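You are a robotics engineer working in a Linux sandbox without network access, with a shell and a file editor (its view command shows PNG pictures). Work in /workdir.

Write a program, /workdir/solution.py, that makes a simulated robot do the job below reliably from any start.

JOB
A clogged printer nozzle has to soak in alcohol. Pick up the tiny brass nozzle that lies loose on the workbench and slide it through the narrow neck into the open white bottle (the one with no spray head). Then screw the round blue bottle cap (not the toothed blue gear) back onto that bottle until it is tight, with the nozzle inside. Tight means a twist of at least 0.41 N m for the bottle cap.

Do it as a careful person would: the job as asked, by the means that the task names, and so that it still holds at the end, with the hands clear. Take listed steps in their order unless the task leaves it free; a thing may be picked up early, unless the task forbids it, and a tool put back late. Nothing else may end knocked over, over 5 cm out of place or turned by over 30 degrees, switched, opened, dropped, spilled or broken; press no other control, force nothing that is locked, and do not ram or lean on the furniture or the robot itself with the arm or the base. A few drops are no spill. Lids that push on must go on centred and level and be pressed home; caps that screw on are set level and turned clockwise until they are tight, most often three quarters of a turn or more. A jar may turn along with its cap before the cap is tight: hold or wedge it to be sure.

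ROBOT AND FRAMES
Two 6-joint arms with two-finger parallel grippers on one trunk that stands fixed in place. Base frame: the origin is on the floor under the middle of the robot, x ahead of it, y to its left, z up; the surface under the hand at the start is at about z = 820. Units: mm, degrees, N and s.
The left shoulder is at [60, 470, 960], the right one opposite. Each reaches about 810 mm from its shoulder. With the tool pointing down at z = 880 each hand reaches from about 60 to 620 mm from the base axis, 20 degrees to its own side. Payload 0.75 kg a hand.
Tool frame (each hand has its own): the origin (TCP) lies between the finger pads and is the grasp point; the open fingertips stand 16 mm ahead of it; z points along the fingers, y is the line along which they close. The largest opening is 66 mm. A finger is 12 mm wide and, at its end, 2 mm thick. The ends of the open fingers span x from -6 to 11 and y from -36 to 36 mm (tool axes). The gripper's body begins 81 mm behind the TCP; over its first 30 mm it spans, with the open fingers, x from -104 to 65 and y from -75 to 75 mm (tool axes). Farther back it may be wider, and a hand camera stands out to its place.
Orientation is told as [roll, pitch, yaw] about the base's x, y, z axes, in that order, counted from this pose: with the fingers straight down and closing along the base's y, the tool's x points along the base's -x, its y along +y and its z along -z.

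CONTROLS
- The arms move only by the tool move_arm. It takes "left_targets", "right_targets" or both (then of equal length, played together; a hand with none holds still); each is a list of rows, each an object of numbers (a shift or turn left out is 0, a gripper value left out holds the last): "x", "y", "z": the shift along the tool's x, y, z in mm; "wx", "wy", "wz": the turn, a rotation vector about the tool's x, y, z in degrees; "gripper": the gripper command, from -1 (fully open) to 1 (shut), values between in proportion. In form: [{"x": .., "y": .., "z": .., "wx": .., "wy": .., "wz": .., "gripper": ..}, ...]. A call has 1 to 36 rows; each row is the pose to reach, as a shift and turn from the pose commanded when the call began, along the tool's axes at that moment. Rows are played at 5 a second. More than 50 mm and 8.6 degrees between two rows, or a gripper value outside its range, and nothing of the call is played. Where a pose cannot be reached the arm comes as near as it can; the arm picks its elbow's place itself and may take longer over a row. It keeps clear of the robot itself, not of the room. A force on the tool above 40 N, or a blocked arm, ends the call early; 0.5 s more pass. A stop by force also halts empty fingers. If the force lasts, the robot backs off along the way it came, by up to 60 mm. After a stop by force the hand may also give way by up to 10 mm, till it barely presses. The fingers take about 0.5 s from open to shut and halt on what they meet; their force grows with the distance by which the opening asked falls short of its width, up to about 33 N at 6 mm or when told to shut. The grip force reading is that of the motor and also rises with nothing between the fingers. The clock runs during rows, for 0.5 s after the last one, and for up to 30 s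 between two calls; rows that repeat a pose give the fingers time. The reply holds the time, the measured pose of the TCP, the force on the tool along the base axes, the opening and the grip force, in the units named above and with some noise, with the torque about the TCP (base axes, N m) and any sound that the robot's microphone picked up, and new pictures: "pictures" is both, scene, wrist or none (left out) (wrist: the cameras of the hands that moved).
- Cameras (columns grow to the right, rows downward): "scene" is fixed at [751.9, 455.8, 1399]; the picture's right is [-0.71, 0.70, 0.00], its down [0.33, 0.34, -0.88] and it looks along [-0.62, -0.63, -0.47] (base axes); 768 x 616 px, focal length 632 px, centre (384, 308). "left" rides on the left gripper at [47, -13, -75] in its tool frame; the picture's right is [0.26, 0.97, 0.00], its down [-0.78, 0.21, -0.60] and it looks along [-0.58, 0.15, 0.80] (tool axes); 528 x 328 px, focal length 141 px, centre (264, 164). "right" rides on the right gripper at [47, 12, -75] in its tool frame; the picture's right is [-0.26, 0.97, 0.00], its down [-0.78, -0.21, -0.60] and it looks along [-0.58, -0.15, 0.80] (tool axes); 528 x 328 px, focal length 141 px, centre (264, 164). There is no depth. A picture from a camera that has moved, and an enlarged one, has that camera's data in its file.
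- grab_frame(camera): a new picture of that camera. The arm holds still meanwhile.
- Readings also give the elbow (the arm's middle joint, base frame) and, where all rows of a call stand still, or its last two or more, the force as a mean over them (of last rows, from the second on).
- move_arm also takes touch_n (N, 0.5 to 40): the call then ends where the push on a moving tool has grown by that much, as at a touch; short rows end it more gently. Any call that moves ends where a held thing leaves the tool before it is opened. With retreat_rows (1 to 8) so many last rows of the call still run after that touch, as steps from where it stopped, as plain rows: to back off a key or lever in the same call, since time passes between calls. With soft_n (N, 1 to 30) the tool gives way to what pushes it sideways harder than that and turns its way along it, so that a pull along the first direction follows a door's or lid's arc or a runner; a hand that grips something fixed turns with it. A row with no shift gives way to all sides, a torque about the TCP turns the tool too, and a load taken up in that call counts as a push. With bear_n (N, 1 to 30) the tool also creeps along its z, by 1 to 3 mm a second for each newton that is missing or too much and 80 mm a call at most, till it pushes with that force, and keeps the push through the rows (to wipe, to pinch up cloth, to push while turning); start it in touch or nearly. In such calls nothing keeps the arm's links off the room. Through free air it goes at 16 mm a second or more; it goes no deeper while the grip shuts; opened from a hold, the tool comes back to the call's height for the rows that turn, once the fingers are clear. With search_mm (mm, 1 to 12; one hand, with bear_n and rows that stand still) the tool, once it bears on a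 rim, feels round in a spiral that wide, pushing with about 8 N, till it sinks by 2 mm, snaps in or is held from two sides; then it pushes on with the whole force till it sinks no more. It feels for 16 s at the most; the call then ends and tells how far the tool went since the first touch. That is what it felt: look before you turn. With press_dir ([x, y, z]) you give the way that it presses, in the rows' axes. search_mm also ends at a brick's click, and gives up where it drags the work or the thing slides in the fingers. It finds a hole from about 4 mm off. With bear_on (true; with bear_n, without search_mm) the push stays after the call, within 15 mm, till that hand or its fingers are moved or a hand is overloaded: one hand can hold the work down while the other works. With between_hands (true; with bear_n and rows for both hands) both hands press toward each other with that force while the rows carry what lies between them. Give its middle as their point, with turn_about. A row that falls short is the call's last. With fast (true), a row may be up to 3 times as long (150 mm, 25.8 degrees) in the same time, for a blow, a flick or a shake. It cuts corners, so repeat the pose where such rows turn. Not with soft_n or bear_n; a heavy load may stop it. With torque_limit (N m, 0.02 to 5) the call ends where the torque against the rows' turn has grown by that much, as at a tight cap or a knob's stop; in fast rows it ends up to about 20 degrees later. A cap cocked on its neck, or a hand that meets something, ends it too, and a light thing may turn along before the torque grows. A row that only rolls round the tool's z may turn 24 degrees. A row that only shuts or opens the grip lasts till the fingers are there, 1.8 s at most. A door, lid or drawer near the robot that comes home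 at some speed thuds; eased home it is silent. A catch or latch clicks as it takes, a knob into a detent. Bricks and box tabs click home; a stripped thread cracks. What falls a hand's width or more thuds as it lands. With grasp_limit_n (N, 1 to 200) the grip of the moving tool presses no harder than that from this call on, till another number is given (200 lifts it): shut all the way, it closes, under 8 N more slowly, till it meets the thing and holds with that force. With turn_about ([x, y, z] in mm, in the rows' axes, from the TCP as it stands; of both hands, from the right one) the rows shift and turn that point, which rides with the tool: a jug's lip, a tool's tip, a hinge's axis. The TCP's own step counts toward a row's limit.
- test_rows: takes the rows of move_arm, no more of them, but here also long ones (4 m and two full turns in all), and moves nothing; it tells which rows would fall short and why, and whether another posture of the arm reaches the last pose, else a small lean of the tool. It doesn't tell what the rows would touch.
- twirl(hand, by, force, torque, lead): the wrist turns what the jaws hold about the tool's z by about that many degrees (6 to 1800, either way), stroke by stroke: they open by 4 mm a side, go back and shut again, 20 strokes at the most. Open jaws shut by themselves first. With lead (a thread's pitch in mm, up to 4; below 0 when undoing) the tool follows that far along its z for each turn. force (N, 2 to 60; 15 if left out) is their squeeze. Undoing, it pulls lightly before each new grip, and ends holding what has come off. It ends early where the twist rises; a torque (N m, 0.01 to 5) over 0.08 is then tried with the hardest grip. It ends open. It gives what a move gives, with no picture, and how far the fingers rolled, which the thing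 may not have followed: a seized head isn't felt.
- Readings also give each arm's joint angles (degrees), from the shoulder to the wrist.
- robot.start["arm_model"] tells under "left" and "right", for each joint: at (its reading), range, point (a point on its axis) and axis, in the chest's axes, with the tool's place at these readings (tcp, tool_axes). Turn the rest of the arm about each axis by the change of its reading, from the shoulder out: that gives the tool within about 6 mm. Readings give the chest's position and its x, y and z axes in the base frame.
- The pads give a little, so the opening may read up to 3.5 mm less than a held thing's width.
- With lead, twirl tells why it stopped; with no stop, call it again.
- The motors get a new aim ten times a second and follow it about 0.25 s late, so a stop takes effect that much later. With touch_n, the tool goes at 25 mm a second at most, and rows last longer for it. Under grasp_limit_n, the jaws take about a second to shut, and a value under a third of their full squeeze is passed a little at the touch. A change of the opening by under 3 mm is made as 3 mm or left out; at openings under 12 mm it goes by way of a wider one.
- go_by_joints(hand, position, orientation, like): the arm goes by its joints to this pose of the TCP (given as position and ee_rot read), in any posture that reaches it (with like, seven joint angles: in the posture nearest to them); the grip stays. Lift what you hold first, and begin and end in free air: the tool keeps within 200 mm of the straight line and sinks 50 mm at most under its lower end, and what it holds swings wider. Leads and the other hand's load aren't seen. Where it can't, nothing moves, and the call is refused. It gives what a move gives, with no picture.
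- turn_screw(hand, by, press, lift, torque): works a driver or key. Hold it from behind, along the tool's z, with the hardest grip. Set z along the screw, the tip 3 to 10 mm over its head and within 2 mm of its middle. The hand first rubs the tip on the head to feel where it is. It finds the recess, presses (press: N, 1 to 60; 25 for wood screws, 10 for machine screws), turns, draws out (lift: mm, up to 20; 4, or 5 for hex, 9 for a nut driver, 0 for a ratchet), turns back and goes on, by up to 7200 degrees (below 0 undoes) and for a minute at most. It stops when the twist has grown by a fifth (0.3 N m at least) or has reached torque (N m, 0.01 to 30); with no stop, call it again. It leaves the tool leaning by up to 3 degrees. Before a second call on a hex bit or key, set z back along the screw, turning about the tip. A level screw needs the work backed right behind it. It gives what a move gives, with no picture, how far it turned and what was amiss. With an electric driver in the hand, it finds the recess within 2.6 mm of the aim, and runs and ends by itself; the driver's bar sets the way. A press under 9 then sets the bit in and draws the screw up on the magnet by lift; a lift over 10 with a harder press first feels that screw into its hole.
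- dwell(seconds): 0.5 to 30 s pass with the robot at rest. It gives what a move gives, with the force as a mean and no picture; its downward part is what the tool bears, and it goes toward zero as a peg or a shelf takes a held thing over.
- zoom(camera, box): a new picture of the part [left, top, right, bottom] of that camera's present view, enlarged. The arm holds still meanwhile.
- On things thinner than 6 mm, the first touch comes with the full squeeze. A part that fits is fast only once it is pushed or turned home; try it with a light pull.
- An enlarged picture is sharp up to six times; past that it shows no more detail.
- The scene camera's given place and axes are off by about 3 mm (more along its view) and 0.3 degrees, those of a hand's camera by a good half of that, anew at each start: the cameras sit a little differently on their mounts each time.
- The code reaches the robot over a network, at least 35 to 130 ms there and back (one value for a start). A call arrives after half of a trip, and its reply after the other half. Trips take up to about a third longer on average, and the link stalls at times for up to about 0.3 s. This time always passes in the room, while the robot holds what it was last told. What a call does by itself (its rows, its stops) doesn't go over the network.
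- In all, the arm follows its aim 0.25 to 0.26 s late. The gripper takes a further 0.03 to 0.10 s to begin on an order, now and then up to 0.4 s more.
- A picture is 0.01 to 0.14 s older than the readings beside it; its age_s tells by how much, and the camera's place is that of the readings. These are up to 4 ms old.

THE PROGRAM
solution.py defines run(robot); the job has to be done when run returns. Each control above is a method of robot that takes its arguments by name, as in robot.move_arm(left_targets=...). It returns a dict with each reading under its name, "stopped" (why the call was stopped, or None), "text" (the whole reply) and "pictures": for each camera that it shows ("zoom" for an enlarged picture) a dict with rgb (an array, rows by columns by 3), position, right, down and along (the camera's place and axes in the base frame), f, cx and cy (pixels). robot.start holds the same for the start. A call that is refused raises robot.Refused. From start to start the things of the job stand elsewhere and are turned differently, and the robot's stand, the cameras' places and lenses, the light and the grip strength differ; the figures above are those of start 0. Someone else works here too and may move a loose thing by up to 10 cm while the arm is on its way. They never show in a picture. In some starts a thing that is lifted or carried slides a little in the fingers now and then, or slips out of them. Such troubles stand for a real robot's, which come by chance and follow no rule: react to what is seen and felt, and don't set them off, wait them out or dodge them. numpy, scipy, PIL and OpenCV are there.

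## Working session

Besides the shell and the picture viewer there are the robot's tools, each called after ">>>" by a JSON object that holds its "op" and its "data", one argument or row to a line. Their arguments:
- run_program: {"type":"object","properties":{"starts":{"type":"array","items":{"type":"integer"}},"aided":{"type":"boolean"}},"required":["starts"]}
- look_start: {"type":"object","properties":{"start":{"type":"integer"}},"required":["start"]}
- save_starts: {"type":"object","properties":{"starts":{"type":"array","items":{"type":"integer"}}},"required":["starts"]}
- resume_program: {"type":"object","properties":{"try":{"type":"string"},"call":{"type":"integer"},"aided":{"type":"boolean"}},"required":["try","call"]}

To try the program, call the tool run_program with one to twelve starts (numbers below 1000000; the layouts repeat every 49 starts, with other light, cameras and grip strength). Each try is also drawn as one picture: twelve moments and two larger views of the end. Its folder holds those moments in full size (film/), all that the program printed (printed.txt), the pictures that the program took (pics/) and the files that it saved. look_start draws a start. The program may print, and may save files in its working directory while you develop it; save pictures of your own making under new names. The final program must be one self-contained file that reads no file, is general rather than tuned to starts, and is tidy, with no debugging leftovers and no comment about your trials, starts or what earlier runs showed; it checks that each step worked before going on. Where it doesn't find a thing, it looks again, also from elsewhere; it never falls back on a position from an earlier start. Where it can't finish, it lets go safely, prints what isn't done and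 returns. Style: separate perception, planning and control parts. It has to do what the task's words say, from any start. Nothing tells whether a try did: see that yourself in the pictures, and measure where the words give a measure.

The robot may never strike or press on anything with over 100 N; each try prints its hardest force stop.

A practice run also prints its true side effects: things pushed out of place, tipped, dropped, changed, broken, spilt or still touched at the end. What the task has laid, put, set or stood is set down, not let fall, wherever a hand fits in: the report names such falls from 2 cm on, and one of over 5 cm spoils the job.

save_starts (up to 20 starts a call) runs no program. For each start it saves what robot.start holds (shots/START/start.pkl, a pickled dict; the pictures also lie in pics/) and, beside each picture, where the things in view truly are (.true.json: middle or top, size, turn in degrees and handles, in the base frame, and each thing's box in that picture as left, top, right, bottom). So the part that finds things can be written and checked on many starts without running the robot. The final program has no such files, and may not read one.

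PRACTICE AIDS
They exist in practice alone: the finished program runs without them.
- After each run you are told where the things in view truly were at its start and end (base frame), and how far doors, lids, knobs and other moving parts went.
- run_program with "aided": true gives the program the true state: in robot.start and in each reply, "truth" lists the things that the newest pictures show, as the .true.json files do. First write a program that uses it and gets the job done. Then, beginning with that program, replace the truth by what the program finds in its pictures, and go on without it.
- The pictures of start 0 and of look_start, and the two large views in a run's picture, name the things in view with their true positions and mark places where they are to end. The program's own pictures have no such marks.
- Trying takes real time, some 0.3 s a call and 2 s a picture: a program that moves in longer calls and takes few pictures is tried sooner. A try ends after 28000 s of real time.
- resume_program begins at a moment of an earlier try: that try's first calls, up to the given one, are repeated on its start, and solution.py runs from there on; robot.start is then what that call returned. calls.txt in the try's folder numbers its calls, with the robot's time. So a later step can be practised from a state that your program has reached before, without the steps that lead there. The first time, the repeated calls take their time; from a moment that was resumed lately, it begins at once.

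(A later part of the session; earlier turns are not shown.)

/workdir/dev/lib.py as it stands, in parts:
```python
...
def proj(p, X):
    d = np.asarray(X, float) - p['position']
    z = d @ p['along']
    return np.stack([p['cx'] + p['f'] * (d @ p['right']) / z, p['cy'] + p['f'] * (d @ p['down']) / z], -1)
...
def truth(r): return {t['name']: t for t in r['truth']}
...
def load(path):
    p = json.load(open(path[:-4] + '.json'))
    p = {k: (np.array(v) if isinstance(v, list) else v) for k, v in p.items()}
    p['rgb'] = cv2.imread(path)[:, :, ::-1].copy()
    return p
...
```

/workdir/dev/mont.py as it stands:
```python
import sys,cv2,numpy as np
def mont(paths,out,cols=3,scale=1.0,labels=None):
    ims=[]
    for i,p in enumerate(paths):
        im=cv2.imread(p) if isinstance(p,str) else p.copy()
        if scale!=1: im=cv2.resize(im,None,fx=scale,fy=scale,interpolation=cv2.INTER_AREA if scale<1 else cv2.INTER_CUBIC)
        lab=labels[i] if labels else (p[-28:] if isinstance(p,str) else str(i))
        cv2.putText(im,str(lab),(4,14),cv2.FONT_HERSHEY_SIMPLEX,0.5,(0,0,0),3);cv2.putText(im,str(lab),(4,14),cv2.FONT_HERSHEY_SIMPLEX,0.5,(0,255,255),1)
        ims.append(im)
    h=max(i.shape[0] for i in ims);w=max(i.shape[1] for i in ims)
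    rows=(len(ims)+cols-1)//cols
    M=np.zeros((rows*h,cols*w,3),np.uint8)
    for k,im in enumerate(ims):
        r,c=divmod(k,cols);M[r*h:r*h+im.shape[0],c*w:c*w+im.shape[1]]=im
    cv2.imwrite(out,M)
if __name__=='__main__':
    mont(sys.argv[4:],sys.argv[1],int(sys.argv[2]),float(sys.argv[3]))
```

```bash
cd /workdir; cat runs/010_start6/calls.txt | cut -c1-170; cat runs/010_start6/printed.txt | cut -c1-260
```

```text
1 3.4 s move_arm
2 4.2 s move_arm
3 4.9 s move_arm
4 5.7 s move_arm
5 6.5 s move_arm
6 8.2 s move_arm
7 9.0 s move_arm
8 9.0 s zoom
9 10.8 s move_arm
10 10.9 s zoom
11 11.0 s zoom
12 12.2 s move_arm
13 14.0 s move_arm
14 14.8 s move_arm
15 14.8 s zoom
16 18.6 s go_by_joints
17 20.1 s move_arm
18 21.1 s move_arm
19 21.9 s move_arm
20 22.6 s move_arm
21 23.4 s move_arm
22 24.4 s move_arm
23 25.1 s move_arm
24 25.9 s move_arm
25 27.7 s move_arm
26 27.7 s zoom
27 29.3 s move_arm
28 29.4 s zoom
29 32.2 s move_arm
30 33.5 s move_arm
31 33.6 s zoom
32 36.4 s move_arm
33 36.5 s zoom
34 37.6 s move_arm
35 38.6 s move_arm
36 39.4 s move_arm
37 39.4 s zoom
38 41.2 s move_arm
39 42.0 s move_arm
40 42.8 s move_arm
41 43.5 s move_arm
42 44.3 s move_arm
43 44.4 s zoom
44 44.4 s zoom
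45 45.5 s move_arm
46 45.6 s zoom
47 46.6 s move_arm
48 47.3 s move_arm
49 47.4 s zoom
50 48.2 s move_arm
51 48.9 s move_arm
52 49.0 s zoom
53 49.1 s zoom
54 49.1 s zoom
55 50.1 s move_arm
56 50.2 s zoom
57 52.2 s move_arm
58 52.2 s zoom
59 53.0 s move_arm
60 53.1 s zoom
61 53.9 s move_arm
62 54.0 s zoom
63 54.1 s zoom
64 79.2 s twirl
65 79.2 s zoom
66 81.3 s twirl
67 81.4 s zoom
68 83.5 s twirl
69 83.5 s zoom
70 83.6 s zoom
cap t 10.8 p [360.6, -169.6, 838.3] rot [-0.1, 0.6, 44.8] lag [-0.6  2.5  0.6] F [-10.7, -9.8, 1.2] M [0.17, -0.27, 0.04] w 30.2 gf 32.9 
    [('bottle', [444.0, -29.0, 909.0], 0, -34.0), ('le cap', [361.0, -169.0, 828.0], 0, -90.0)]
up t 14.8 p [330.8, -249.5, 1032.3] rot [-0.1, 0.0, 44.7] lag [1.7 0.7 0.7] F [-10.6, -7.9, -6.9] M [0.08, -0.32, 0.05] w 30.2 gf 32.5 
on t 27.7 p [439.0, -28.8, 936.5] rot [-1.5, -84.9, -50.9] lag [-1.1 -1.   5. ] F [0.8, -0.1, 5.9] M [0.32, 0.21, -0.08] w 66.0 gf 0.0 
    [('bottle', [444.0, -29.0, 909.0], 0, -34.0), ('le cap', [335.0, -251.0, 1022.0], 1, -91.0)]
shut t 29.3 p [438.9, -28.8, 936.4] rot [-1.0, -84.9, -51.3] lag [-1.  -1.   5.1] F [1.7, 1.1, 4.2] M [0.13, 0.09, -0.1] w 63.5 gf 32.6 
    [('bottle', [444.0, -29.0, 909.0], 0, -34.0), ('le cap', [335.0, -251.0, 1022.0], 1, -91.0)]
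lift t 33.5 p [440.6, -27.3, 938.1] rot [-1.5, -84.3, -50.6] lag [ 2.1 -2.2 42.9] F [0.4, 0.5, -10.8] M [0.37, 0.23, -0.06] w 63.5 gf 32.8 
    [('bottle', [446.0, -27.0, 911.0], 0, -33.0), ('le cap', [335.0, -251.0, 1022.0], 1, -91.0)]
carried t 36.4 p [398.7, -89.6, 943.6] rot [-1.1, -84.8, -51.4] lag [ 0.5 -4.  17.3] F [-7.0, 15.0, 1.2] M [-0.26, -0.28, 0.03] w 63.5 gf 32.9 
    [('bottle', [404.0, -90.0, 916.0], 1, -34.0), ('le cap', [335.0, -251.0, 1022.0], 1, -91.0)]
down t 39.4 p [399.6, -90.4, 937.3] rot [-2.7, -85.2, -49.6] lag [ 1.8 -1.6 27. ] F [1.6, -5.1, -3.5] M [0.08, 0.22, 0.08] w 63.5 gf 32.8 
    [('bottle', [405.0, -91.0, 909.0], 1, -34.0), ('le cap', [335.0, -251.0, 1022.0], 1, -91.0)]
over t 44.3 p [404.7, -91.6, 1048.6] rot [-0.1, 0.1, 47.4] lag [-1.4 -1.7 14.8] F [-7.3, -7.7, -9.0] M [0.28, -0.13, 0.02] w 30.1 gf 33.3 
    [('bottle', [405.0, -91.0, 910.0], 1, -34.0), ('le cap', [406.0, -91.0, 1038.0], 1, -89.0)]
gap15 t 45.5 p [404.0, -92.1, 1031.3] rot [-0.1, 0.0, 47.7] lag [-3.6 -1.  20.5] F [19.5, 21.0, 8.6] M [-0.29, 0.13, -0.06] w 30.1 gf 33.4 
    [('bottle', [405.0, -91.0, 910.0], 1, -34.0), ('le cap', [405.0, -92.0, 1021.0], 1, -88.0)]
gap5 t 47.3 p [404.1, -91.8, 1021.0] rot [-0.1, 0.1, 47.6] lag [-2.7 -2.7 20.9] F [19.3, 21.0, 6.0] M [-0.04, 0.09, 0.02] w 30.1 gf 32.7 
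    [('bottle', [405.0, -91.0, 910.0], 1, -34.0), ('le cap', [405.0, -91.0, 1010.0], 1, -89.0)]
gap3 t 48.9 p [404.1, -91.9, 1019.5] rot [-0.1, 0.0, 47.6] lag [-2.1 -2.  20.7] F [20.0, 22.0, 7.3] M [-0.34, 0.17, -0.03] w 30.1 gf 33.1 
    [('bottle', [405.0, -91.0, 910.0], 1, -34.0), ('le cap', [405.0, -91.0, 1009.0], 1, -89.0)]
down t 50.1 p [404.3, -91.7, 1017.4] rot [-0.1, -0.3, 47.6] lag [-2.1 -2.1 18.5] F [18.3, 21.5, 8.1] M [-0.29, 0.19, -0.04] w 30.1 gf 33.3 
    [('bottle', [405.0, -91.0, 910.0], 1, -34.0), ('le cap', [405.0, -91.0, 1007.0], 1, -88.0)]
down t 52.2 p [404.2, -91.8, 1016.9] rot [-0.2, -0.6, 47.6] lag [-0.3 -0.1 -0.9] F [4.7, 6.1, 10.1] M [-0.25, 0.1, 0.01] w 30.1 gf 32.7 
    [('bottle', [406.0, -91.0, 909.0], 1, -34.0), ('le cap', [405.0, -91.0, 1006.0], 1, -88.0)]
down t 53.0 p [404.2, -91.8, 1016.9] rot [-0.1, -0.6, 47.6] lag [-0.6 -1.6  0.4] F [7.3, 8.5, 11.3] M [-0.14, 0.06, -0.04] w 30.1 gf 33.1 
    [('bottle', [406.0, -91.0, 909.0], 1, -34.0), ('le cap', [405.0, -91.0, 1006.0], 1, -88.0)]
down t 53.9 p [403.0, -92.6, 1017.0] rot [-0.1, -0.2, 47.6] lag [ 0.1 -0.3  0.2] F [-12.1, -13.1, -4.8] M [0.27, -0.22, -0.01] w 30.1 gf 33.1 
    [('bottle', [405.0, -91.0, 910.0], 1, -34.0), ('le cap', [404.0, -92.0, 1006.0], 1, -88.0)]
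twirl t 79.2 p [397.3, -88.4, 1016.7] rot [-0.2, -0.2, -109.4] lag [ 5.8 -4.5  0.5] F [-10.4, -10.7, -7.5] M [0.13, -0.22, -0.01] w 0.0 gf 1.8 the grip shut on nothing
['heard: thud, thud, thud', 'fingers rolled: 150.0', 'strokes: 2', 'stopped: the grip shut on nothing']
    [('bottle', [402.0, -82.0, 913.0], 22, -31.0)]
  L t 79.2 p [401.7, -88.9, 937.3] rot [-4.3, -85.1, -47.7] lag [-0.3 -3.1 27. ] F [0.0, 0.1, 0.2] M [-0.02, -0.09, -0.01] w 63.2 gf 31.7 the grip shut on nothing
twirl t 81.3 p [397.5, -88.3, 1017.0] rot [-0.2, -0.1, -109.4] lag [ 5.6 -4.6  0.2] F [-6.9, -8.8, -5.5] M [0.15, -0.21, -0.03] w 0.0 gf 1.8 the jaws are shut, and hold nothing
['fingers rolled: 0.0', 'strokes: 0', 'stopped: the jaws are shut, and hold nothing']
    [('bottle', [402.0, -82.0, 912.0], 22, -31.0)]
  L t 81.3 p [401.6, -88.8, 936.9] rot [-4.2, -85.1, -47.8] lag [-0.2 -3.2 27.4] F [0.9, -0.2, -0.8] M [0.01, -0.1, -0.02] w 63.2 gf 31.4 the jaws are shut, and hold nothing
twirl t 83.5 p [397.6, -88.2, 1017.2] rot [-0.2, -0.1, -109.5] lag [ 5.5 -4.7  0. ] F [-7.5, -7.4, -4.3] M [0.09, -0.22, -0.03] w 0.0 gf 1.5 the jaws are shut, and hold nothing
['fingers rolled: 0.0', 'strokes: 0', 'stopped: the jaws are shut, and hold nothing']
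    [('bottle', [402.0, -82.0, 912.0], 22, -31.0)]
  L t 83.5 p [401.2, -88.9, 936.7] rot [-4.2, -85.0, -47.8] lag [ 0.2 -3.1 27.6] F [-0.4, 1.0, -0.1] M [0.01, -0.09, -0.05] w 63.2 gf 31.6 the jaws are shut, and hold nothing
```

View /workdir/start0/pics/000_scene.png

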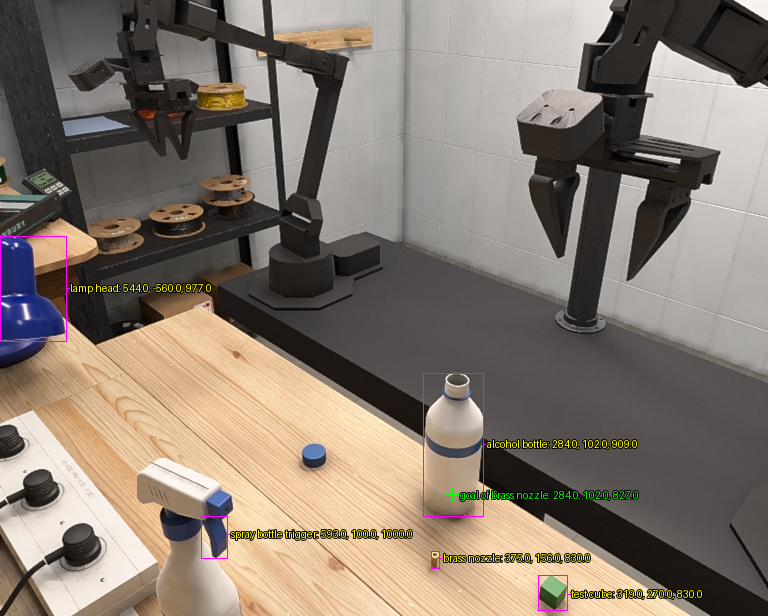

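```bash
cd /workdir; cat > solution.py <<'EOF'
import sys; sys.path.insert(0, '/workdir/dev')
from lib import *
def run(robot):
    s0 = pickle.load(open('/workdir/shots/6/start.pkl', 'rb'))
    sc = s0['pictures']['scene']
    m = np.array([405, -91, 998.])
    def scene(X=m, half=40):
        u = np.clip(proj(sc, X), [half * 1.25, half], [768 - half * 1.25, 616 - half])
        T = truth(robot.zoom(camera='scene', box=[int(u[0] - half * 1.25), int(u[1] - half), int(u[0] + half * 1.25), int(u[1] + half)]))
        print('   ', [(k[-6:], t['centre'], t['tilt'], t['yaw']) for k, t in T.items() if k in ('alcohol bottle', 'bottle cap')])
    def show(tag, r):
        for k in ('right', 'left'):
            print(tag, k, 't', r['t'], 'p', r[k + '_position'], 'rot', r[k + '_ee_rot'], 'F', r[k + '_wrist_force'], 'M', r[k + '_moment'], 'w', r[k + '_width'], 'gf', r[k + '_grip_force'])
        print('    ', [l for l in r['text'].split('\n') if not l.startswith(('left_', 'right_', 'chest', 't:', 'truth'))])
    show('start', robot.start); print(robot.start.keys())
    r = robot.move_arm(right_targets=[{}] * 10, bear_n=5); show('bear', r); scene()
    r = robot.move_arm(right_targets=[{}] * 10, bear_n=8, search_mm=4); show('search', r); scene()
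    robot.zoom(camera='right', box=[168, 80, 360, 200])
    robot.zoom(camera='left', box=[104, 40, 424, 240])
    for k in range(4):
        r = robot.move_arm(right_targets=[{'wz': 5. * i} for i in range(1, 7)], bear_n=5, torque_limit=0.5); show('turn', r); scene()
EOF
```

```text
(no output)
```

>>> {"op": "resume_program", "data": {
  "try": "010_start6",
  "call": 51,
  "aided": true
}}

```text
start 6: the program ran to its end; ended at 68 s after 14 calls; force stops 0; side effects: ipa is still touched; ipa/cap is still touched; picture: runs/011_start6/film.png
truly, at the start (base frame, mm): brass nozzle middle [384.0, 169.0, 830.0], turned 12.0 degrees; alcohol bottle middle [444.0, -29.0, 909.0], turned -34.0 degrees; lamp head middle [544.0, -660.0, 977.0], turned to -0.0 degrees (shut 0.0, open 60.0); test cube middle [380.0, 241.0, 830.0], turned -90.0 degrees; spray bottle trigger middle [593.0, 0.0, 1000.0], turned to -0.0 degrees (shut 0.0, open 20.0); bottle cap middle [360.0, -170.0, 828.0], turned -90.0 degrees
truly, at the end (base frame, mm): alcohol bottle middle [409.0, -87.0, 909.0], turned -33.0 degrees; bottle cap middle [409.0, -88.0, 995.0], turned 152.0 degrees; alcohol spray bottle middle [600.0, -30.0, 932.0], turned -76.0 degrees; spray bottle trigger middle [593.0, 0.0, 1000.0], turned to -0.0 degrees (shut 0.0, open 20.0); sponge middle [585.0, 85.0, 836.0]; dryer plug middle [658.0, -195.0, 867.0], turned -90.0 degrees; filament curl middle [675.0, 25.0, 827.0], turned -10.0 degrees; sanding block middle [560.0, 195.0, 835.0], turned 22.0 degrees; printer plug middle [658.0, -310.0, 867.0], turned -90.0 degrees; test cube middle [380.0, 241.0, 830.0], turned -90.0 degrees; failed print middle [800.0, -80.0, 1110.0], turned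 66.0 degrees; failed print middle [760.0, 85.0, 830.0], turned -75.0 degrees; scrap tub middle [705.0, 195.0, 845.0], turned -95.0 degrees
truly, parts that move: lamp head turns from 0 (shut) to 60 (open) degrees: -0 at the start, -0 to -0 on the way, -0 at the end; spray bottle trigger turns from 0 (shut) to 20 (open) degrees: -0 at the start, -0 to -0 on the way, -0 at the end
85.1, -52.0] F [1.0, -1.6, -4.5] M [0.03, -0.01, 0.01] w 63.5 gf 32.6
     ["right joints allow a turn about the tool's z of: [170.0, -170.0]"]
    [('bottle', [406.0, -91.0, 910.0], 1, -34.0), ('le cap', [405.0, -91.0, 1007.0], 2, -88.0)]
search right t 60.0 p [405.2, -88.8, 1007.2] rot [-0.1, -3.5, 47.5] F [8.9, 8.2, 7.3] M [-0.14, 0.45, 0.04] w 30.1 gf 32.9
search left t 60.0 p [401.8, -88.9, 937.3] rot [-9.0, -85.0, -43.0] F [0.7, -1.9, 1.6] M [0.39, 0.26, -0.03] w 63.4 gf 32.8
     ["right joints allow a turn about the tool's z of: [170.0, -170.0]", 'the right tool went since the first touch: [0.9, 2.9, -9.7]', 'stopped in row 10 (right hand): it sank and bears again, or is held from two sides; the commanded pose is now the measured one']
    [('bottle', [407.0, -89.0, 909.0], 1, -33.0), ('le cap', [407.0, -88.0, 997.0], 1, -88.0)]
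turn right t 62.0 p [407.1, -89.8, 1006.5] rot [1.6, -3.9, 18.1] F [2.2, 0.9, 5.8] M [-0.34, -0.14, 0.06] w 30.0 gf 33.2
turn left t 62.0 p [403.0, -87.8, 936.9] rot [-8.6, -85.0, -43.2] F [0.0, -2.2, 0.2] M [0.27, 0.21, -0.03] w 63.4 gf 32.7
     ["right joints allow a turn about the tool's z of: [140.0, -200.0]"]
    [('bottle', [408.0, -88.0, 909.0], 0, -33.0), ('le cap', [408.0, -88.0, 996.0], 1, -118.0)]
turn right t 63.8 p [407.3, -90.5, 1005.6] rot [3.4, -2.7, -11.6] F [1.0, 0.9, 8.0] M [-0.68, -0.2, 0.1] w 30.1 gf 33.0
turn left t 63.8 p [403.2, -87.7, 937.0] rot [-7.1, -85.0, -44.7] F [1.0, -1.2, 0.7] M [0.25, 0.12, -0.03] w 63.4 gf 33.0
     ["right joints allow a turn about the tool's z of: [110.0, -230.0]"]
    [('bottle', [408.0, -88.0, 909.0], 1, -33.0), ('le cap', [409.0, -89.0, 996.0], 1, -147.0)]
turn right t 65.7 p [406.5, -91.2, 1004.9] rot [4.2, -0.4, -41.9] F [-7.3, -9.3, 0.7] M [-0.42, 0.02, 0.07] w 30.5 gf 32.7
turn left t 65.7 p [403.1, -87.7, 937.0] rot [-4.2, -85.1, -47.7] F [1.0, -1.2, 1.6] M [0.29, 0.08, -0.06] w 63.4 gf 32.6
     ["right joints allow a turn about the tool's z of: [80.0, -260.0]"]
    [('bottle', [408.0, -88.0, 909.0], 1, -33.0), ('le cap', [408.0, -89.0, 996.0], 1, -177.0)]
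turn right t 67.5 p [407.0, -90.6, 1003.8] rot [4.1, 2.1, -72.1] F [-5.9, -9.0, 4.8] M [-0.14, 0.18, 0.06] w 30.7 gf 33.4
turn left t 67.5 p [403.8, -87.4, 937.0] rot [-6.4, -85.1, -45.4] F [0.8, 0.8, -0.6] M [0.18, 0.01, -0.07] w 63.4 gf 32.7
     ["right joints allow a turn about the tool's z of: [50.0, -290.0]"]
    [('bottle', [409.0, -87.0, 909.0], 0, -33.0), ('le cap', [409.0, -88.0, 995.0], 1, 152.0)]
```

```bash
cd /workdir; head -12 runs/011_start6/printed.txt | cut -c1-600; ls runs/011_start6/pics; python3 dev/mont.py dev/m1.png 3 0.6 runs/011_start6/pics/*zoom*.png
```

```text
start right t 48.9 p [403.9, -91.9, 1019.8] rot [-0.1, 0.0, 47.6] F [20.0, 22.3, 7.9] M [-0.3, 0.21, 0.0] w 30.1 gf 32.7
start left t 48.9 p [399.7, -90.1, 937.6] rot [-2.2, -85.2, -50.0] F [1.0, 0.2, -4.8] M [-0.05, 0.03, 0.0] w 63.5 gf 32.2
     ["right joints allow a turn about the tool's z of: [170.0, -170.0]"]
dict_keys(['stopped', 'text', 't', 'left_position', 'left_ee_rot', 'left_wrist_force', 'left_moment', 'left_width', 'left_grip_force', 'left_joint angles', 'left_elbow', 'right_position', 'right_ee_rot', 'right_wrist_force', 'right_moment', 'right_width', 'right_grip_force', 'right_joint angles', 'right_elbow', "right joints allow a turn about the tool's z of", 'chest position', 'chest axes', 'truth', 'pictures', 'arm_model'])
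bear right t 51.5 p [404.3, -91.5, 1017.0] rot [-0.1, -1.4, 47.6] F [16.1, 16.3, 11.5] M [-0.36, 0.27, -0.01] w 30.1 gf 33.3
bear left t 51.5 p [399.8, -89.9, 937.2] rot [-0.2, -85.1, -52.0] F [1.0, -1.6, -4.5] M [0.03, -0.01, 0.01] w 63.5 gf 32.6
     ["right joints allow a turn about the tool's z of: [170.0, -170.0]"]
    [('bottle', [406.0, -91.0, 910.0], 1, -34.0), ('le cap', [405.0, -91.0, 1007.0], 2, -88.0)]
search right t 60.0 p [405.2, -88.8, 1007.2] rot [-0.1, -3.5, 47.5] F [8.9, 8.2, 7.3] M [-0.14, 0.45, 0.04] w 30.1 gf 32.9
search left t 60.0 p [401.8, -88.9, 937.3] rot [-9.0, -85.0, -43.0] F [0.7, -1.9, 1.6] M [0.39, 0.26, -0.03] w 63.4 gf 32.8
     ["right joints allow a turn about the tool's z of: [170.0, -170.0]", 'the right tool went since the first touch: [0.9, 2.9, -9.7]', 'stopped in row 10 (right hand): it sank and bears again, or is held from two sides; the commanded pose is now the measured one']
    [('bottle', [407.0, -89.0, 909.0], 1, -33.0), ('le cap', [407.0, -88.0, 997.0], 1, -88.0)]
062_zoom.json
062_zoom.png
065_zoom.json
065_zoom.png
066_zoom.json
066_zoom.png
067_zoom.json
067_zoom.png
069_zoom.json
069_zoom.png
071_zoom.json
071_zoom.png
074_zoom.json
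074_zoom.png
076_zoom.json
076_zoom.png
```

View /workdir/dev/m1.png

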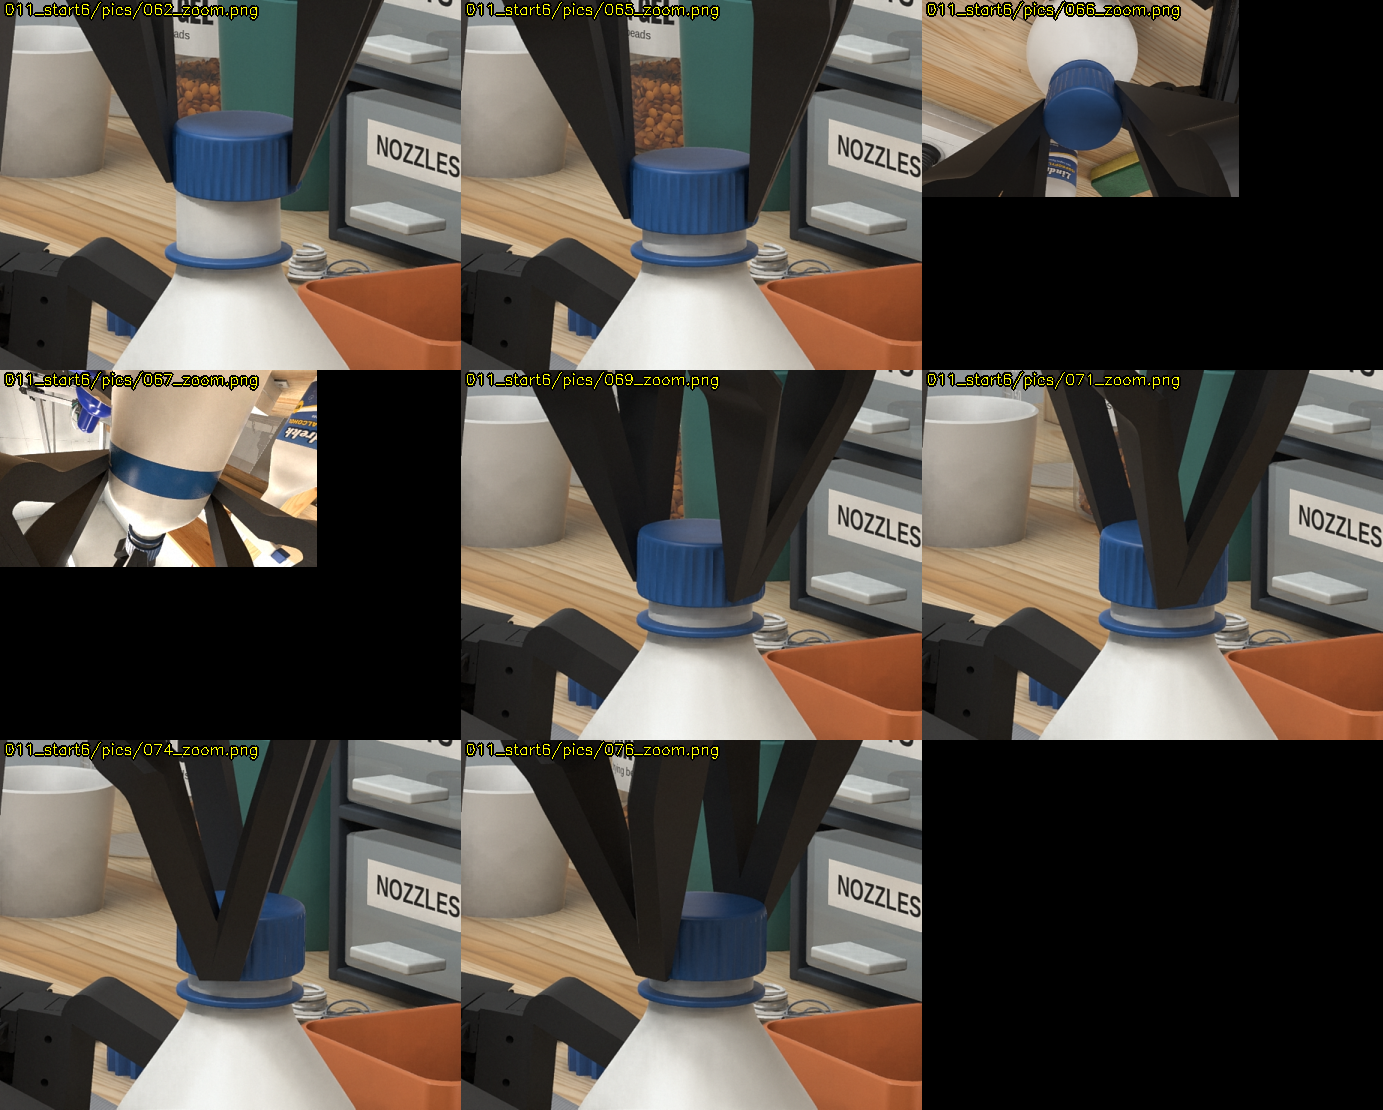

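```bash
cd /workdir; tail -5 runs/011_start6/calls.txt; cat > solution.py <<'EOF'
import sys; sys.path.insert(0, '/workdir/dev')
from lib import *
def run(robot):
    s0 = pickle.load(open('/workdir/shots/6/start.pkl', 'rb'))
    sc = s0['pictures']['scene']
    m = np.array([405, -91, 998.])
    def scene(X=m, half=40):
        u = np.clip(proj(sc, X), [half * 1.25, half], [768 - half * 1.25, 616 - half])
        T = truth(robot.zoom(camera='scene', box=[int(u[0] - half * 1.25), int(u[1] - half), int(u[0] + half * 1.25), int(u[1] + half)]))
        print('   ', [(k[-6:], t['centre'], t['tilt'], t['yaw']) for k, t in T.items() if k in ('alcohol bottle', 'bottle cap')])
    def show(tag, r):
        for k in ('right', 'left'):
            print(tag, k, 't', r['t'], 'p', r[k + '_position'], 'rot', r[k + '_ee_rot'], 'F', r[k + '_wrist_force'], 'M', r[k + '_moment'], 'w', r[k + '_width'], 'gf', r[k + '_grip_force'])
        print('    ', [l for l in r['text'].split('\n') if not l.startswith(('left_', 'right_', 'chest', 't:', 'truth', 'right joints'))])
    r = robot.move_arm(right_targets=[{'wz': 5. * i} for i in range(1, 9)], bear_n=5, torque_limit=0.5); show('turn', r); scene()
    for k in range(3):
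        r = robot.twirl(hand='right', by=180, force=15, torque=0.55, lead=3); show('twirl', r); scene()
EOF
```

```text
61 63.9 s zoom
62 65.7 s move_arm
63 65.7 s zoom
64 67.5 s move_arm
65 67.5 s zoom
```

>>> {"op": "resume_program", "data": {
  "try": "011_start6",
  "call": 64,
  "aided": true
}}

```text
start 6: the program ran to its end; ended at 152 s after 8 calls; force stops 0; side effects: ipa is still touched; ipa/cap is still touched; picture: runs/012_start6/film.png
truly, at the start (base frame, mm): brass nozzle middle [384.0, 169.0, 830.0], turned 12.0 degrees; alcohol bottle middle [444.0, -29.0, 909.0], turned -34.0 degrees; lamp head middle [544.0, -660.0, 977.0], turned to -0.0 degrees (shut 0.0, open 60.0); test cube middle [380.0, 241.0, 830.0], turned -90.0 degrees; spray bottle trigger middle [593.0, 0.0, 1000.0], turned to -0.0 degrees (shut 0.0, open 20.0); bottle cap middle [360.0, -170.0, 828.0], turned -90.0 degrees
truly, at the end (base frame, mm): alcohol bottle middle [408.0, -88.0, 909.0], turned -33.0 degrees; bottle cap middle [408.0, -88.0, 995.0], turned 111.0 degrees; alcohol spray bottle middle [600.0, -30.0, 932.0], turned -76.0 degrees; spray bottle trigger middle [593.0, 0.0, 1000.0], turned to -0.0 degrees (shut 0.0, open 20.0); sponge middle [585.0, 85.0, 836.0]; dryer plug middle [658.0, -195.0, 867.0], turned -90.0 degrees; sanding block middle [560.0, 195.0, 835.0], turned 22.0 degrees; printer plug middle [658.0, -310.0, 867.0], turned -90.0 degrees; test cube middle [380.0, 241.0, 830.0], turned -90.0 degrees; failed print middle [800.0, -80.0, 1110.0], turned 66.0 degrees; failed print middle [760.0, 85.0, 830.0], turned -75.0 degrees; scrap tub middle [705.0, 195.0, 845.0], turned -95.0 degrees; lamp plug middle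 [658.0, -425.0, 867.0], turned -90.0 degrees
truly, parts that move: lamp head turns from 0 (shut) to 60 (open) degrees: -0 at the start, -0 to -0 on the way, -0 at the end; spray bottle trigger turns from 0 (shut) to 20 (open) degrees: -0 at the start, -0 to -0 on the way, -0 at the end
turn right t 69.7 p [407.4, -89.3, 1002.9] rot [2.1, 4.7, -112.3] F [8.8, 6.8, 20.1] M [-0.39, 0.52, 0.06] w 30.5 gf 33.3
turn left t 69.7 p [404.5, -86.4, 936.8] rot [-11.9, -85.0, -39.7] F [0.0, 2.3, 0.1] M [0.3, 0.14, -0.14] w 63.4 gf 32.3
     []
    [('bottle', [410.0, -87.0, 909.0], 0, -33.0), ('le cap', [410.0, -87.0, 995.0], 0, 111.0)]
twirl right t 98.3 p [406.7, -89.5, 1008.7] rot [0.4, 4.1, -124.9] F [6.5, 8.5, 6.6] M [-0.43, 0.06, 0.33] w 31.1 gf 12.7
twirl left t 98.3 p [403.8, -87.3, 936.9] rot [-8.9, -85.1, -42.8] F [0.4, -0.2, 0.6] M [0.04, -0.03, 0.0] w 63.4 gf 32.7
     ['fingers rolled: 3.0', 'strokes: 3', 'stopped: the arm has no room for the strokes']
    [('bottle', [409.0, -87.0, 909.0], 0, -33.0), ('le cap', [409.0, -87.0, 995.0], 0, 111.0)]
twirl right t 124.9 p [405.8, -90.5, 1007.7] rot [-0.3, 3.9, -125.1] F [4.3, 4.1, 2.7] M [-0.3, -0.06, 0.3] w 31.0 gf 12.7
twirl left t 124.9 p [402.8, -87.9, 936.9] rot [-9.9, -85.1, -41.9] F [0.2, -0.1, -0.1] M [0.02, -0.01, 0.03] w 63.4 gf 32.4
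     ['fingers rolled: 3.0', 'strokes: 3', 'stopped: the arm has no room for the strokes']
    [('bottle', [408.0, -88.0, 909.0], 0, -33.0), ('le cap', [408.0, -88.0, 995.0], 0, 111.0)]
twirl right t 151.8 p [405.1, -91.0, 1007.0] rot [-0.7, 3.8, -125.3] F [4.3, 4.8, 3.7] M [-0.35, -0.07, 0.34] w 31.0 gf 12.8
twirl left t 151.8 p [402.6, -88.0, 936.9] rot [-10.1, -85.1, -41.8] F [0.4, -0.4, -0.3] M [0.01, -0.02, 0.01] w 63.4 gf 32.4
     ['fingers rolled: 3.0', 'strokes: 3', 'stopped: the arm has no room for the strokes']
    [('bottle', [408.0, -88.0, 909.0], 0, -33.0), ('le cap', [408.0, -88.0, 995.0], 0, 111.0)]
```

```bash
cd /workdir; cat > solution.py <<'EOF'
import sys; sys.path.insert(0, '/workdir/dev')
from lib import *
def run(robot):
    s0 = pickle.load(open('/workdir/shots/6/start.pkl', 'rb'))
    sc = s0['pictures']['scene']
    m = np.array([405, -91, 998.])
    def scene(X=m, half=40):
        u = np.clip(proj(sc, X), [half * 1.25, half], [768 - half * 1.25, 616 - half])
        T = truth(robot.zoom(camera='scene', box=[int(u[0] - half * 1.25), int(u[1] - half), int(u[0] + half * 1.25), int(u[1] + half)]))
        print('   ', [(k[-6:], t['centre'], t['tilt'], t['yaw']) for k, t in T.items() if k in ('alcohol bottle', 'bottle cap')])
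    def show(tag, r):
        for k in ('right', 'left')[:1]:
            print(tag, k, 't', r['t'], 'p', r[k + '_position'], 'rot', r[k + '_ee_rot'], 'F', r[k + '_wrist_force'], 'M', r[k + '_moment'], 'w', r[k + '_width'], 'gf', r[k + '_grip_force'], 'LM', r['left_moment'], r['stopped'])
    r = robot.move_arm(right_targets=[{'gripper': -0.3}] * 2); show('open', r); scene()
    r = robot.move_arm(right_targets=[{'wz': -20. * i} for i in range(1, 14)]); show('back', r); scene()
    r = robot.move_arm(right_targets=[{'gripper': 1}] * 2); show('shut', r); scene()
    for k in range(9):
        r = robot.move_arm(right_targets=[{'wz': 5. * i} for i in range(1, 7)], bear_n=3, torque_limit=0.5); show('turn', r); scene()
        if r['stopped']: break
EOF
```

```text
(no output)
```

>>> {"op": "resume_program", "data": {
  "try": "011_start6",
  "call": 64,
  "aided": true
}}

```text
start 6: the program ran to its end; ended at 91 s after 24 calls; force stops 0; side effects: ipa is still touched; ipa/cap is still touched; picture: runs/013_start6/film.png
truly, at the start (base frame, mm): brass nozzle middle [384.0, 169.0, 830.0], turned 12.0 degrees; alcohol bottle middle [444.0, -29.0, 909.0], turned -34.0 degrees; lamp head middle [544.0, -660.0, 977.0], turned to -0.0 degrees (shut 0.0, open 60.0); test cube middle [380.0, 241.0, 830.0], turned -90.0 degrees; spray bottle trigger middle [593.0, 0.0, 1000.0], turned to -0.0 degrees (shut 0.0, open 20.0); bottle cap middle [360.0, -170.0, 828.0], turned -90.0 degrees
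truly, at the end (base frame, mm): alcohol bottle middle [406.0, -90.0, 910.0], turned -37.0 degrees; bottle cap middle [404.0, -92.0, 994.0], turned -2.0 degrees; spray bottle trigger middle [593.0, 0.0, 1000.0], turned to -0.0 degrees (shut 0.0, open 20.0); alcohol spray bottle middle [600.0, -30.0, 932.0], turned -76.0 degrees; sponge middle [585.0, 85.0, 836.0]; dryer plug middle [658.0, -195.0, 867.0], turned -90.0 degrees; sanding block middle [560.0, 195.0, 835.0], turned 22.0 degrees; printer plug middle [658.0, -310.0, 867.0], turned -90.0 degrees; test cube middle [380.0, 241.0, 830.0], turned -90.0 degrees; failed print middle [760.0, 85.0, 830.0], turned -75.0 degrees; failed print middle [800.0, -80.0, 1110.0], turned 66.0 degrees; scrap tub middle [705.0, 195.0, 845.0], turned -95.0 degrees
truly, parts that move: lamp head turns from 0 (shut) to 60 (open) degrees: -0 at the start, -0 to -0 on the way, -0 at the end; spray bottle trigger turns from 0 (shut) to 20 (open) degrees: -0 at the start, -0 to -0 on the way, -0 at the end
 0, -33.0), ('le cap', [409.0, -88.0, 995.0], 0, 152.0)]
shut right t 73.6 p [405.9, -89.4, 1000.0] rot [-2.6, 3.3, -172.8] F [-9.4, -10.7, -0.3] M [0.2, -0.29, 0.04] w 30.1 gf 33.4 LM [0.05, -0.04, 0.03] None
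    [('bottle', [409.0, -88.0, 909.0], 0, -33.0), ('le cap', [409.0, -88.0, 995.0], 0, 152.0)]
turn right t 75.4 p [405.4, -89.5, 999.3] rot [-3.8, 1.8, 158.0] F [-1.6, -1.7, 5.9] M [-0.67, 0.31, 0.12] w 30.2 gf 32.8 LM [0.1, -0.08, 0.02] None
    [('bottle', [408.0, -88.0, 909.0], 0, -33.0), ('le cap', [408.0, -88.0, 995.0], 1, 124.0)]
turn right t 77.2 p [405.5, -89.2, 998.5] rot [-4.3, -0.5, 128.1] F [-8.3, -9.2, 0.2] M [-0.04, 0.0, 0.05] w 30.2 gf 33.2 LM [0.13, -0.06, 0.04] None
    [('bottle', [408.0, -88.0, 909.0], 0, -33.0), ('le cap', [408.0, -88.0, 995.0], 1, 94.0)]
turn right t 79.2 p [406.6, -88.6, 998.0] rot [-3.8, -2.9, 98.0] F [-10.2, -12.6, 0.0] M [0.2, -0.07, 0.07] w 30.2 gf 33.4 LM [0.26, 0.1, 0.02] None
    [('bottle', [409.0, -88.0, 909.0], 0, -33.0), ('le cap', [409.0, -88.0, 994.0], 0, 64.0)]
turn right t 81.0 p [407.1, -88.8, 997.5] rot [-2.0, -4.4, 67.9] F [-11.9, -14.1, -0.8] M [0.21, -0.31, 0.07] w 30.2 gf 33.0 LM [0.09, -0.04, -0.04] None
    [('bottle', [409.0, -88.0, 909.0], 0, -33.0), ('le cap', [409.0, -88.0, 994.0], 0, 34.0)]
turn right t 83.3 p [407.8, -88.4, 996.5] rot [0.2, -5.1, 40.2] F [7.2, 5.1, 15.1] M [-0.31, 0.18, 0.66] w 30.0 gf 33.0 LM [0.01, 0.11, -0.53] None
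    [('bottle', [409.0, -87.0, 909.0], 0, -33.0), ('le cap', [409.0, -87.0, 994.0], 0, 13.0)]
turn right t 85.1 p [408.6, -88.7, 995.3] rot [2.6, -4.5, 10.0] F [4.0, 2.5, 12.6] M [-0.19, -0.04, 0.67] w 30.1 gf 32.7 LM [0.05, 0.07, -0.5] None
    [('bottle', [409.0, -87.0, 909.0], 0, -34.0), ('le cap', [408.0, -87.0, 994.0], 0, 8.0)]
turn right t 87.0 p [406.7, -88.6, 994.0] rot [4.4, -2.3, -19.6] F [-10.3, -13.5, 0.9] M [0.28, -0.48, 0.77] w 30.1 gf 32.8 LM [0.01, 0.23, -0.53] None
    [('bottle', [409.0, -87.0, 909.0], 0, -34.0), ('le cap', [409.0, -87.0, 994.0], 0, 8.0)]
turn right t 88.8 p [402.6, -83.6, 993.9] rot [5.1, 0.7, -48.6] F [-0.4, 2.3, 10.8] M [-0.32, 0.09, 0.85] w 29.1 gf 32.8 LM [-0.05, 0.14, -0.65] None
    [('bottle', [408.0, -87.0, 909.0], 0, -34.0), ('le cap', [408.0, -87.0, 994.0], 0, 2.0)]
turn right t 90.8 p [401.4, -79.7, 995.5] rot [4.5, 3.9, -79.6] F [-2.2, 3.2, 10.0] M [-0.23, -0.09, 0.45] w 24.6 gf 32.7 LM [0.19, -0.17, -0.27] None
    [('bottle', [406.0, -90.0, 910.0], 2, -37.0), ('le cap', [404.0, -92.0, 994.0], 2, -2.0)]
```

```bash
cd /workdir; cat > dev/summ2.py <<'EOF'
import json, os, numpy as np
np.set_printoptions(precision=0,suppress=True,linewidth=200)
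SL=np.array([60,470]);SR=np.array([60,-470])
names=set()
for i in range(35):
    T={}
    for c in ['scene','left','right']:
        for t in json.load(open(f'shots/{i}/pics/000_{c}.true.json'))['things']: T.setdefault(t['name'],t)
    names|=set(T)
    g=lambda n: np.array(T[n]['centre'][:2]) if n in T else np.array([np.nan]*2)
    n,b,c,s=g('brass nozzle'),g('alcohol bottle'),g('bottle cap'),g('alcohol spray bottle')
    d=lambda a,b: np.linalg.norm(a-b)
    others=sorted((d(n,g(k)),k) for k in T if k not in('brass nozzle','alcohol bottle') and 'goal' not in k and 'centre' in T[k])
    print(i,'n',n,'L%d R%d'%(d(n,SL),d(n,SR)),'b',b,'L%d R%d'%(d(b,SL),d(b,SR)),'c',c,'R%.0f'%d(c,SR),'s',s,'nb %d bc %.0f ns %.0f bs %.0f'%(d(n,b),d(b,c),d(n,s),d(b,s)),'%d %s'%others[0], g('test cube'))
print(names)
for k in ['alcohol spray bottle','sponge','sanding block','test cube']: print(T.get(k))
EOF
python3 dev/summ2.py
```

```text
0 n [375. 156.] L444 R700 b [284. 102.] L430 R614 c [nan nan] Rnan s [nan nan] nb 105 bc nan ns nan bs nan 127 test cube [319. 270.]
1 n [326.  66.] L483 R598 b [447.  88.] L543 R679 c [ 410. -270.] R403 s [nan nan] nb 122 bc 360 ns nan bs nan 156 test cube [430. 183.]
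2 n [447. 340.] L408 R897 b [304.  39.] L495 R564 c [nan nan] Rnan s [nan nan] nb 333 bc nan ns nan bs nan 67 test cube [380. 341.]
3 n [363.  63.] L507 R613 b [433.  96.] L528 R677 c [ 410. -170.] R461 s [nan nan] nb 77 bc 267 ns nan bs nan 229 test cube [430. 283.]
4 n [262. 100.] L421 R604 b [383.  53.] L527 R614 c [nan nan] Rnan s [600.  20.] nb 129 bc nan ns 347 bs 219 142 test cube [338. 220.]
5 n [466. 373.] L417 R935 b [391.  45.] L538 R612 c [nan nan] Rnan s [nan nan] nb 336 bc nan ns nan bs nan 86 test cube [380. 360.]
6 n [384. 169.] L442 R716 b [444. -29.] L629 R584 c [ 360. -170.] R424 s [nan nan] nb 206 bc 164 ns nan bs nan 72 test cube [380. 241.]
7 n [334. 111.] L451 R642 b [399.  69.] L525 R636 c [nan nan] Rnan s [nan nan] nb 77 bc nan ns nan bs nan 209 test cube [430. 297.]
8 n [491. 161.] L530 R764 b [455.  98.] L542 R691 c [360. -70.] R500 s [600.  70.] nb 72 bc 193 ns 142 bs 148 110 test cube [473. 270.]
9 n [371. 217.] L400 R754 b [304. -16.] L543 R515 c [ 360. -220.] R391 s [600. -80.] nb 242 bc 212 ns 375 bs 303 45 test cube [380. 262.]
10 n [481. 119.] L548 R723 b [516.  -1.] L655 R654 c [410. -70.] R532 s [nan nan] nb 125 bc 126 ns nan bs nan 163 spray bottle trigger [nan nan]
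11 n [352. 106.] L466 R645 b [411.  22.] L569 R604 c [360. -70.] R500 s [600.  70.] nb 102 bc 105 ns 251 bs 195 176 bottle cap [428. 270.]
12 n [339. 130.] L439 R661 b [474. -49.] L663 R590 c [360. -70.] R500 s [nan nan] nb 224 bc 116 ns nan bs nan 188 test cube [465. 270.]
13 n [332. 293.] L324 R810 b [364. 153.] L439 R693 c [nan nan] Rnan s [nan nan] nb 143 bc nan ns nan bs nan 84 test cube [380. 363.]
14 n [399.  60.] L531 R629 b [421. -64.] L644 R543 c [ 360. -170.] R424 s [nan nan] nb 125 bc 122 ns nan bs nan 203 spray bottle trigger [nan nan]
15 n [284. 257.] L309 R760 b [412.  21.] L570 R604 c [ 360. -170.] R424 s [nan nan] nb 268 bc 198 ns nan bs nan 117 test cube [380. 325.]
16 n [267.  93.] L430 R599 b [430.  72.] L543 R656 c [360. -70.] R500 s [600.  70.] nb 164 bc 158 ns 334 bs 170 187 test cube [328. 270.]
17 n [292.  45.] L484 R564 b [431.  -7.] L604 R593 c [ 410. -170.] R461 s [nan nan] nb 148 bc 164 ns nan bs nan 125 test cube [304. 170.]
18 n [473. 333.] L435 R902 b [356.  73.] L495 R618 c [nan nan] Rnan s [nan nan] nb 285 bc nan ns nan bs nan 100 test cube [380. 372.]
19 n [387. 159.] L451 R708 b [527. -26.] L681 R644 c [nan nan] Rnan s [nan nan] nb 232 bc nan ns nan bs nan 63 test cube [369. 220.]
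20 n [337. 278.] L337 R797 b [329.  53.] L496 R588 c [nan nan] Rnan s [600.  70.] nb 225 bc nan ns 335 bs 272 55 test cube [380. 313.]
21 n [290. 273.] L302 R777 b [500. -20.] L658 R629 c [ 360. -120.] R461 s [nan nan] nb 360 bc 172 ns nan bs nan 90 test cube [380. 277.]
22 n [390. 102.] L494 R660 b [494. -47.] L675 R606 c [nan nan] Rnan s [nan nan] nb 181 bc nan ns nan bs nan 118 test cube [378. 220.]
23 n [382.   3.] L567 R572 b [446. -95.] L684 R538 c [ 360. -170.] R424 s [nan nan] nb 117 bc 114 ns nan bs nan 174 bottle cap [380. 232.]
24 n [393.  13.] L565 R586 b [382.  77.] L508 R634 c [ 360. -120.] R461 s [nan nan] nb 64 bc 198 ns nan bs nan 137 bottle cap [380. 177.]
25 n [304.  53.] L483 R577 b [394.  63.] L526 R629 c [nan nan] Rnan s [nan nan] nb 90 bc nan ns nan bs nan 173 test cube [350. 220.]
26 n [346. 239.] L367 R764 b [424.  20.] L578 R610 c [ 360. -120.] R461 s [nan nan] nb 232 bc 154 ns nan bs nan 311 spray bottle trigger [nan nan]
27 n [292. 358.] L257 R859 b [465.  54.] L580 R662 c [nan nan] Rnan s [nan nan] nb 349 bc nan ns nan bs nan 88 test cube [380. 347.]
28 n [399. 105.] L498 R667 b [392.  34.] L548 R603 c [ 360. -170.] R424 s [nan nan] nb 71 bc 206 ns nan bs nan 82 test cube [449. 170.]
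29 n [482. 172.] L516 R768 b [341. -42.] L584 R512 c [ 360. -120.] R461 s [nan nan] nb 256 bc 80 ns nan bs nan 136 test cube [380. 262.]
30 n [421. 266.] L414 R819 b [473. 154.] L520 R748 c [nan nan] Rnan s [nan nan] nb 123 bc nan ns nan bs nan 108 test cube [380. 366.]
31 n [395.  24.] L557 R596 b [311. -87.] L610 R457 c [ 360. -170.] R424 s [nan nan] nb 139 bc 96 ns nan bs nan 197 bottle cap [nan nan]
32 n [463. 238.] L465 R814 b [354.   5.] L550 R558 c [360. -70.] R500 s [nan nan] nb 257 bc 75 ns nan bs nan 43 test cube [434. 270.]
33 n [581. 232.] L572 R874 b [434.  89.] L533 R672 c [nan nan] Rnan s [nan nan] nb 205 bc nan ns nan bs nan 162 test cube [444. 320.]
34 n [414. 139.] L484 R704 b [379. -46.] L606 R530 c [ 460. -120.] R532 s [nan nan] nb 188 bc 110 ns nan bs nan 82 test cube [430. 220.]
{'digital caliper', 'lamp neck', 'alcohol bottle', 'printed panel', 'bottle cap', 'alcohol spray bottle', 'filament curl', 'lamp head', 'spray bottle trigger', 'test cube', 'brass nozzle', 'sanding block', 'caliper slider'}
None
None
None
{'name': 'test cube', 'centre': [430.0, 220.0, 830.0], 'size': [20.0, 20.0, 20.0], 'yaw': -90.0, 'tilt': 0, 'foot_top_z': [820.0, 840.0], 'box': [286, 586, 313, 616]}
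```

```bash
cd /workdir; python3 dev/mont.py dev/m1.png 3 0.7 shots/{0,22,5,4,11,12}/pics/000_scene.png; ls shots/0/pics; python3 - <<'EOF'
import pickle,cv2,sys
sys.path.insert(0,'/workdir/dev')
from mont import mont
ims=[pickle.load(open(f'/workdir/shots/{i}/start.pkl','rb'))['pictures']['scene']['rgb'][:,:,::-1].copy() for i in (0,22,5,4,11,12)]
mont(ims,'/workdir/dev/m1.png',3,0.7,[0,22,5,4,11,12])
EOF
```

```text
000_left.json
000_left.png
000_left.true.json
000_right.json
000_right.png
000_right.true.json
000_scene.json
000_scene.png
000_scene.true.json
```

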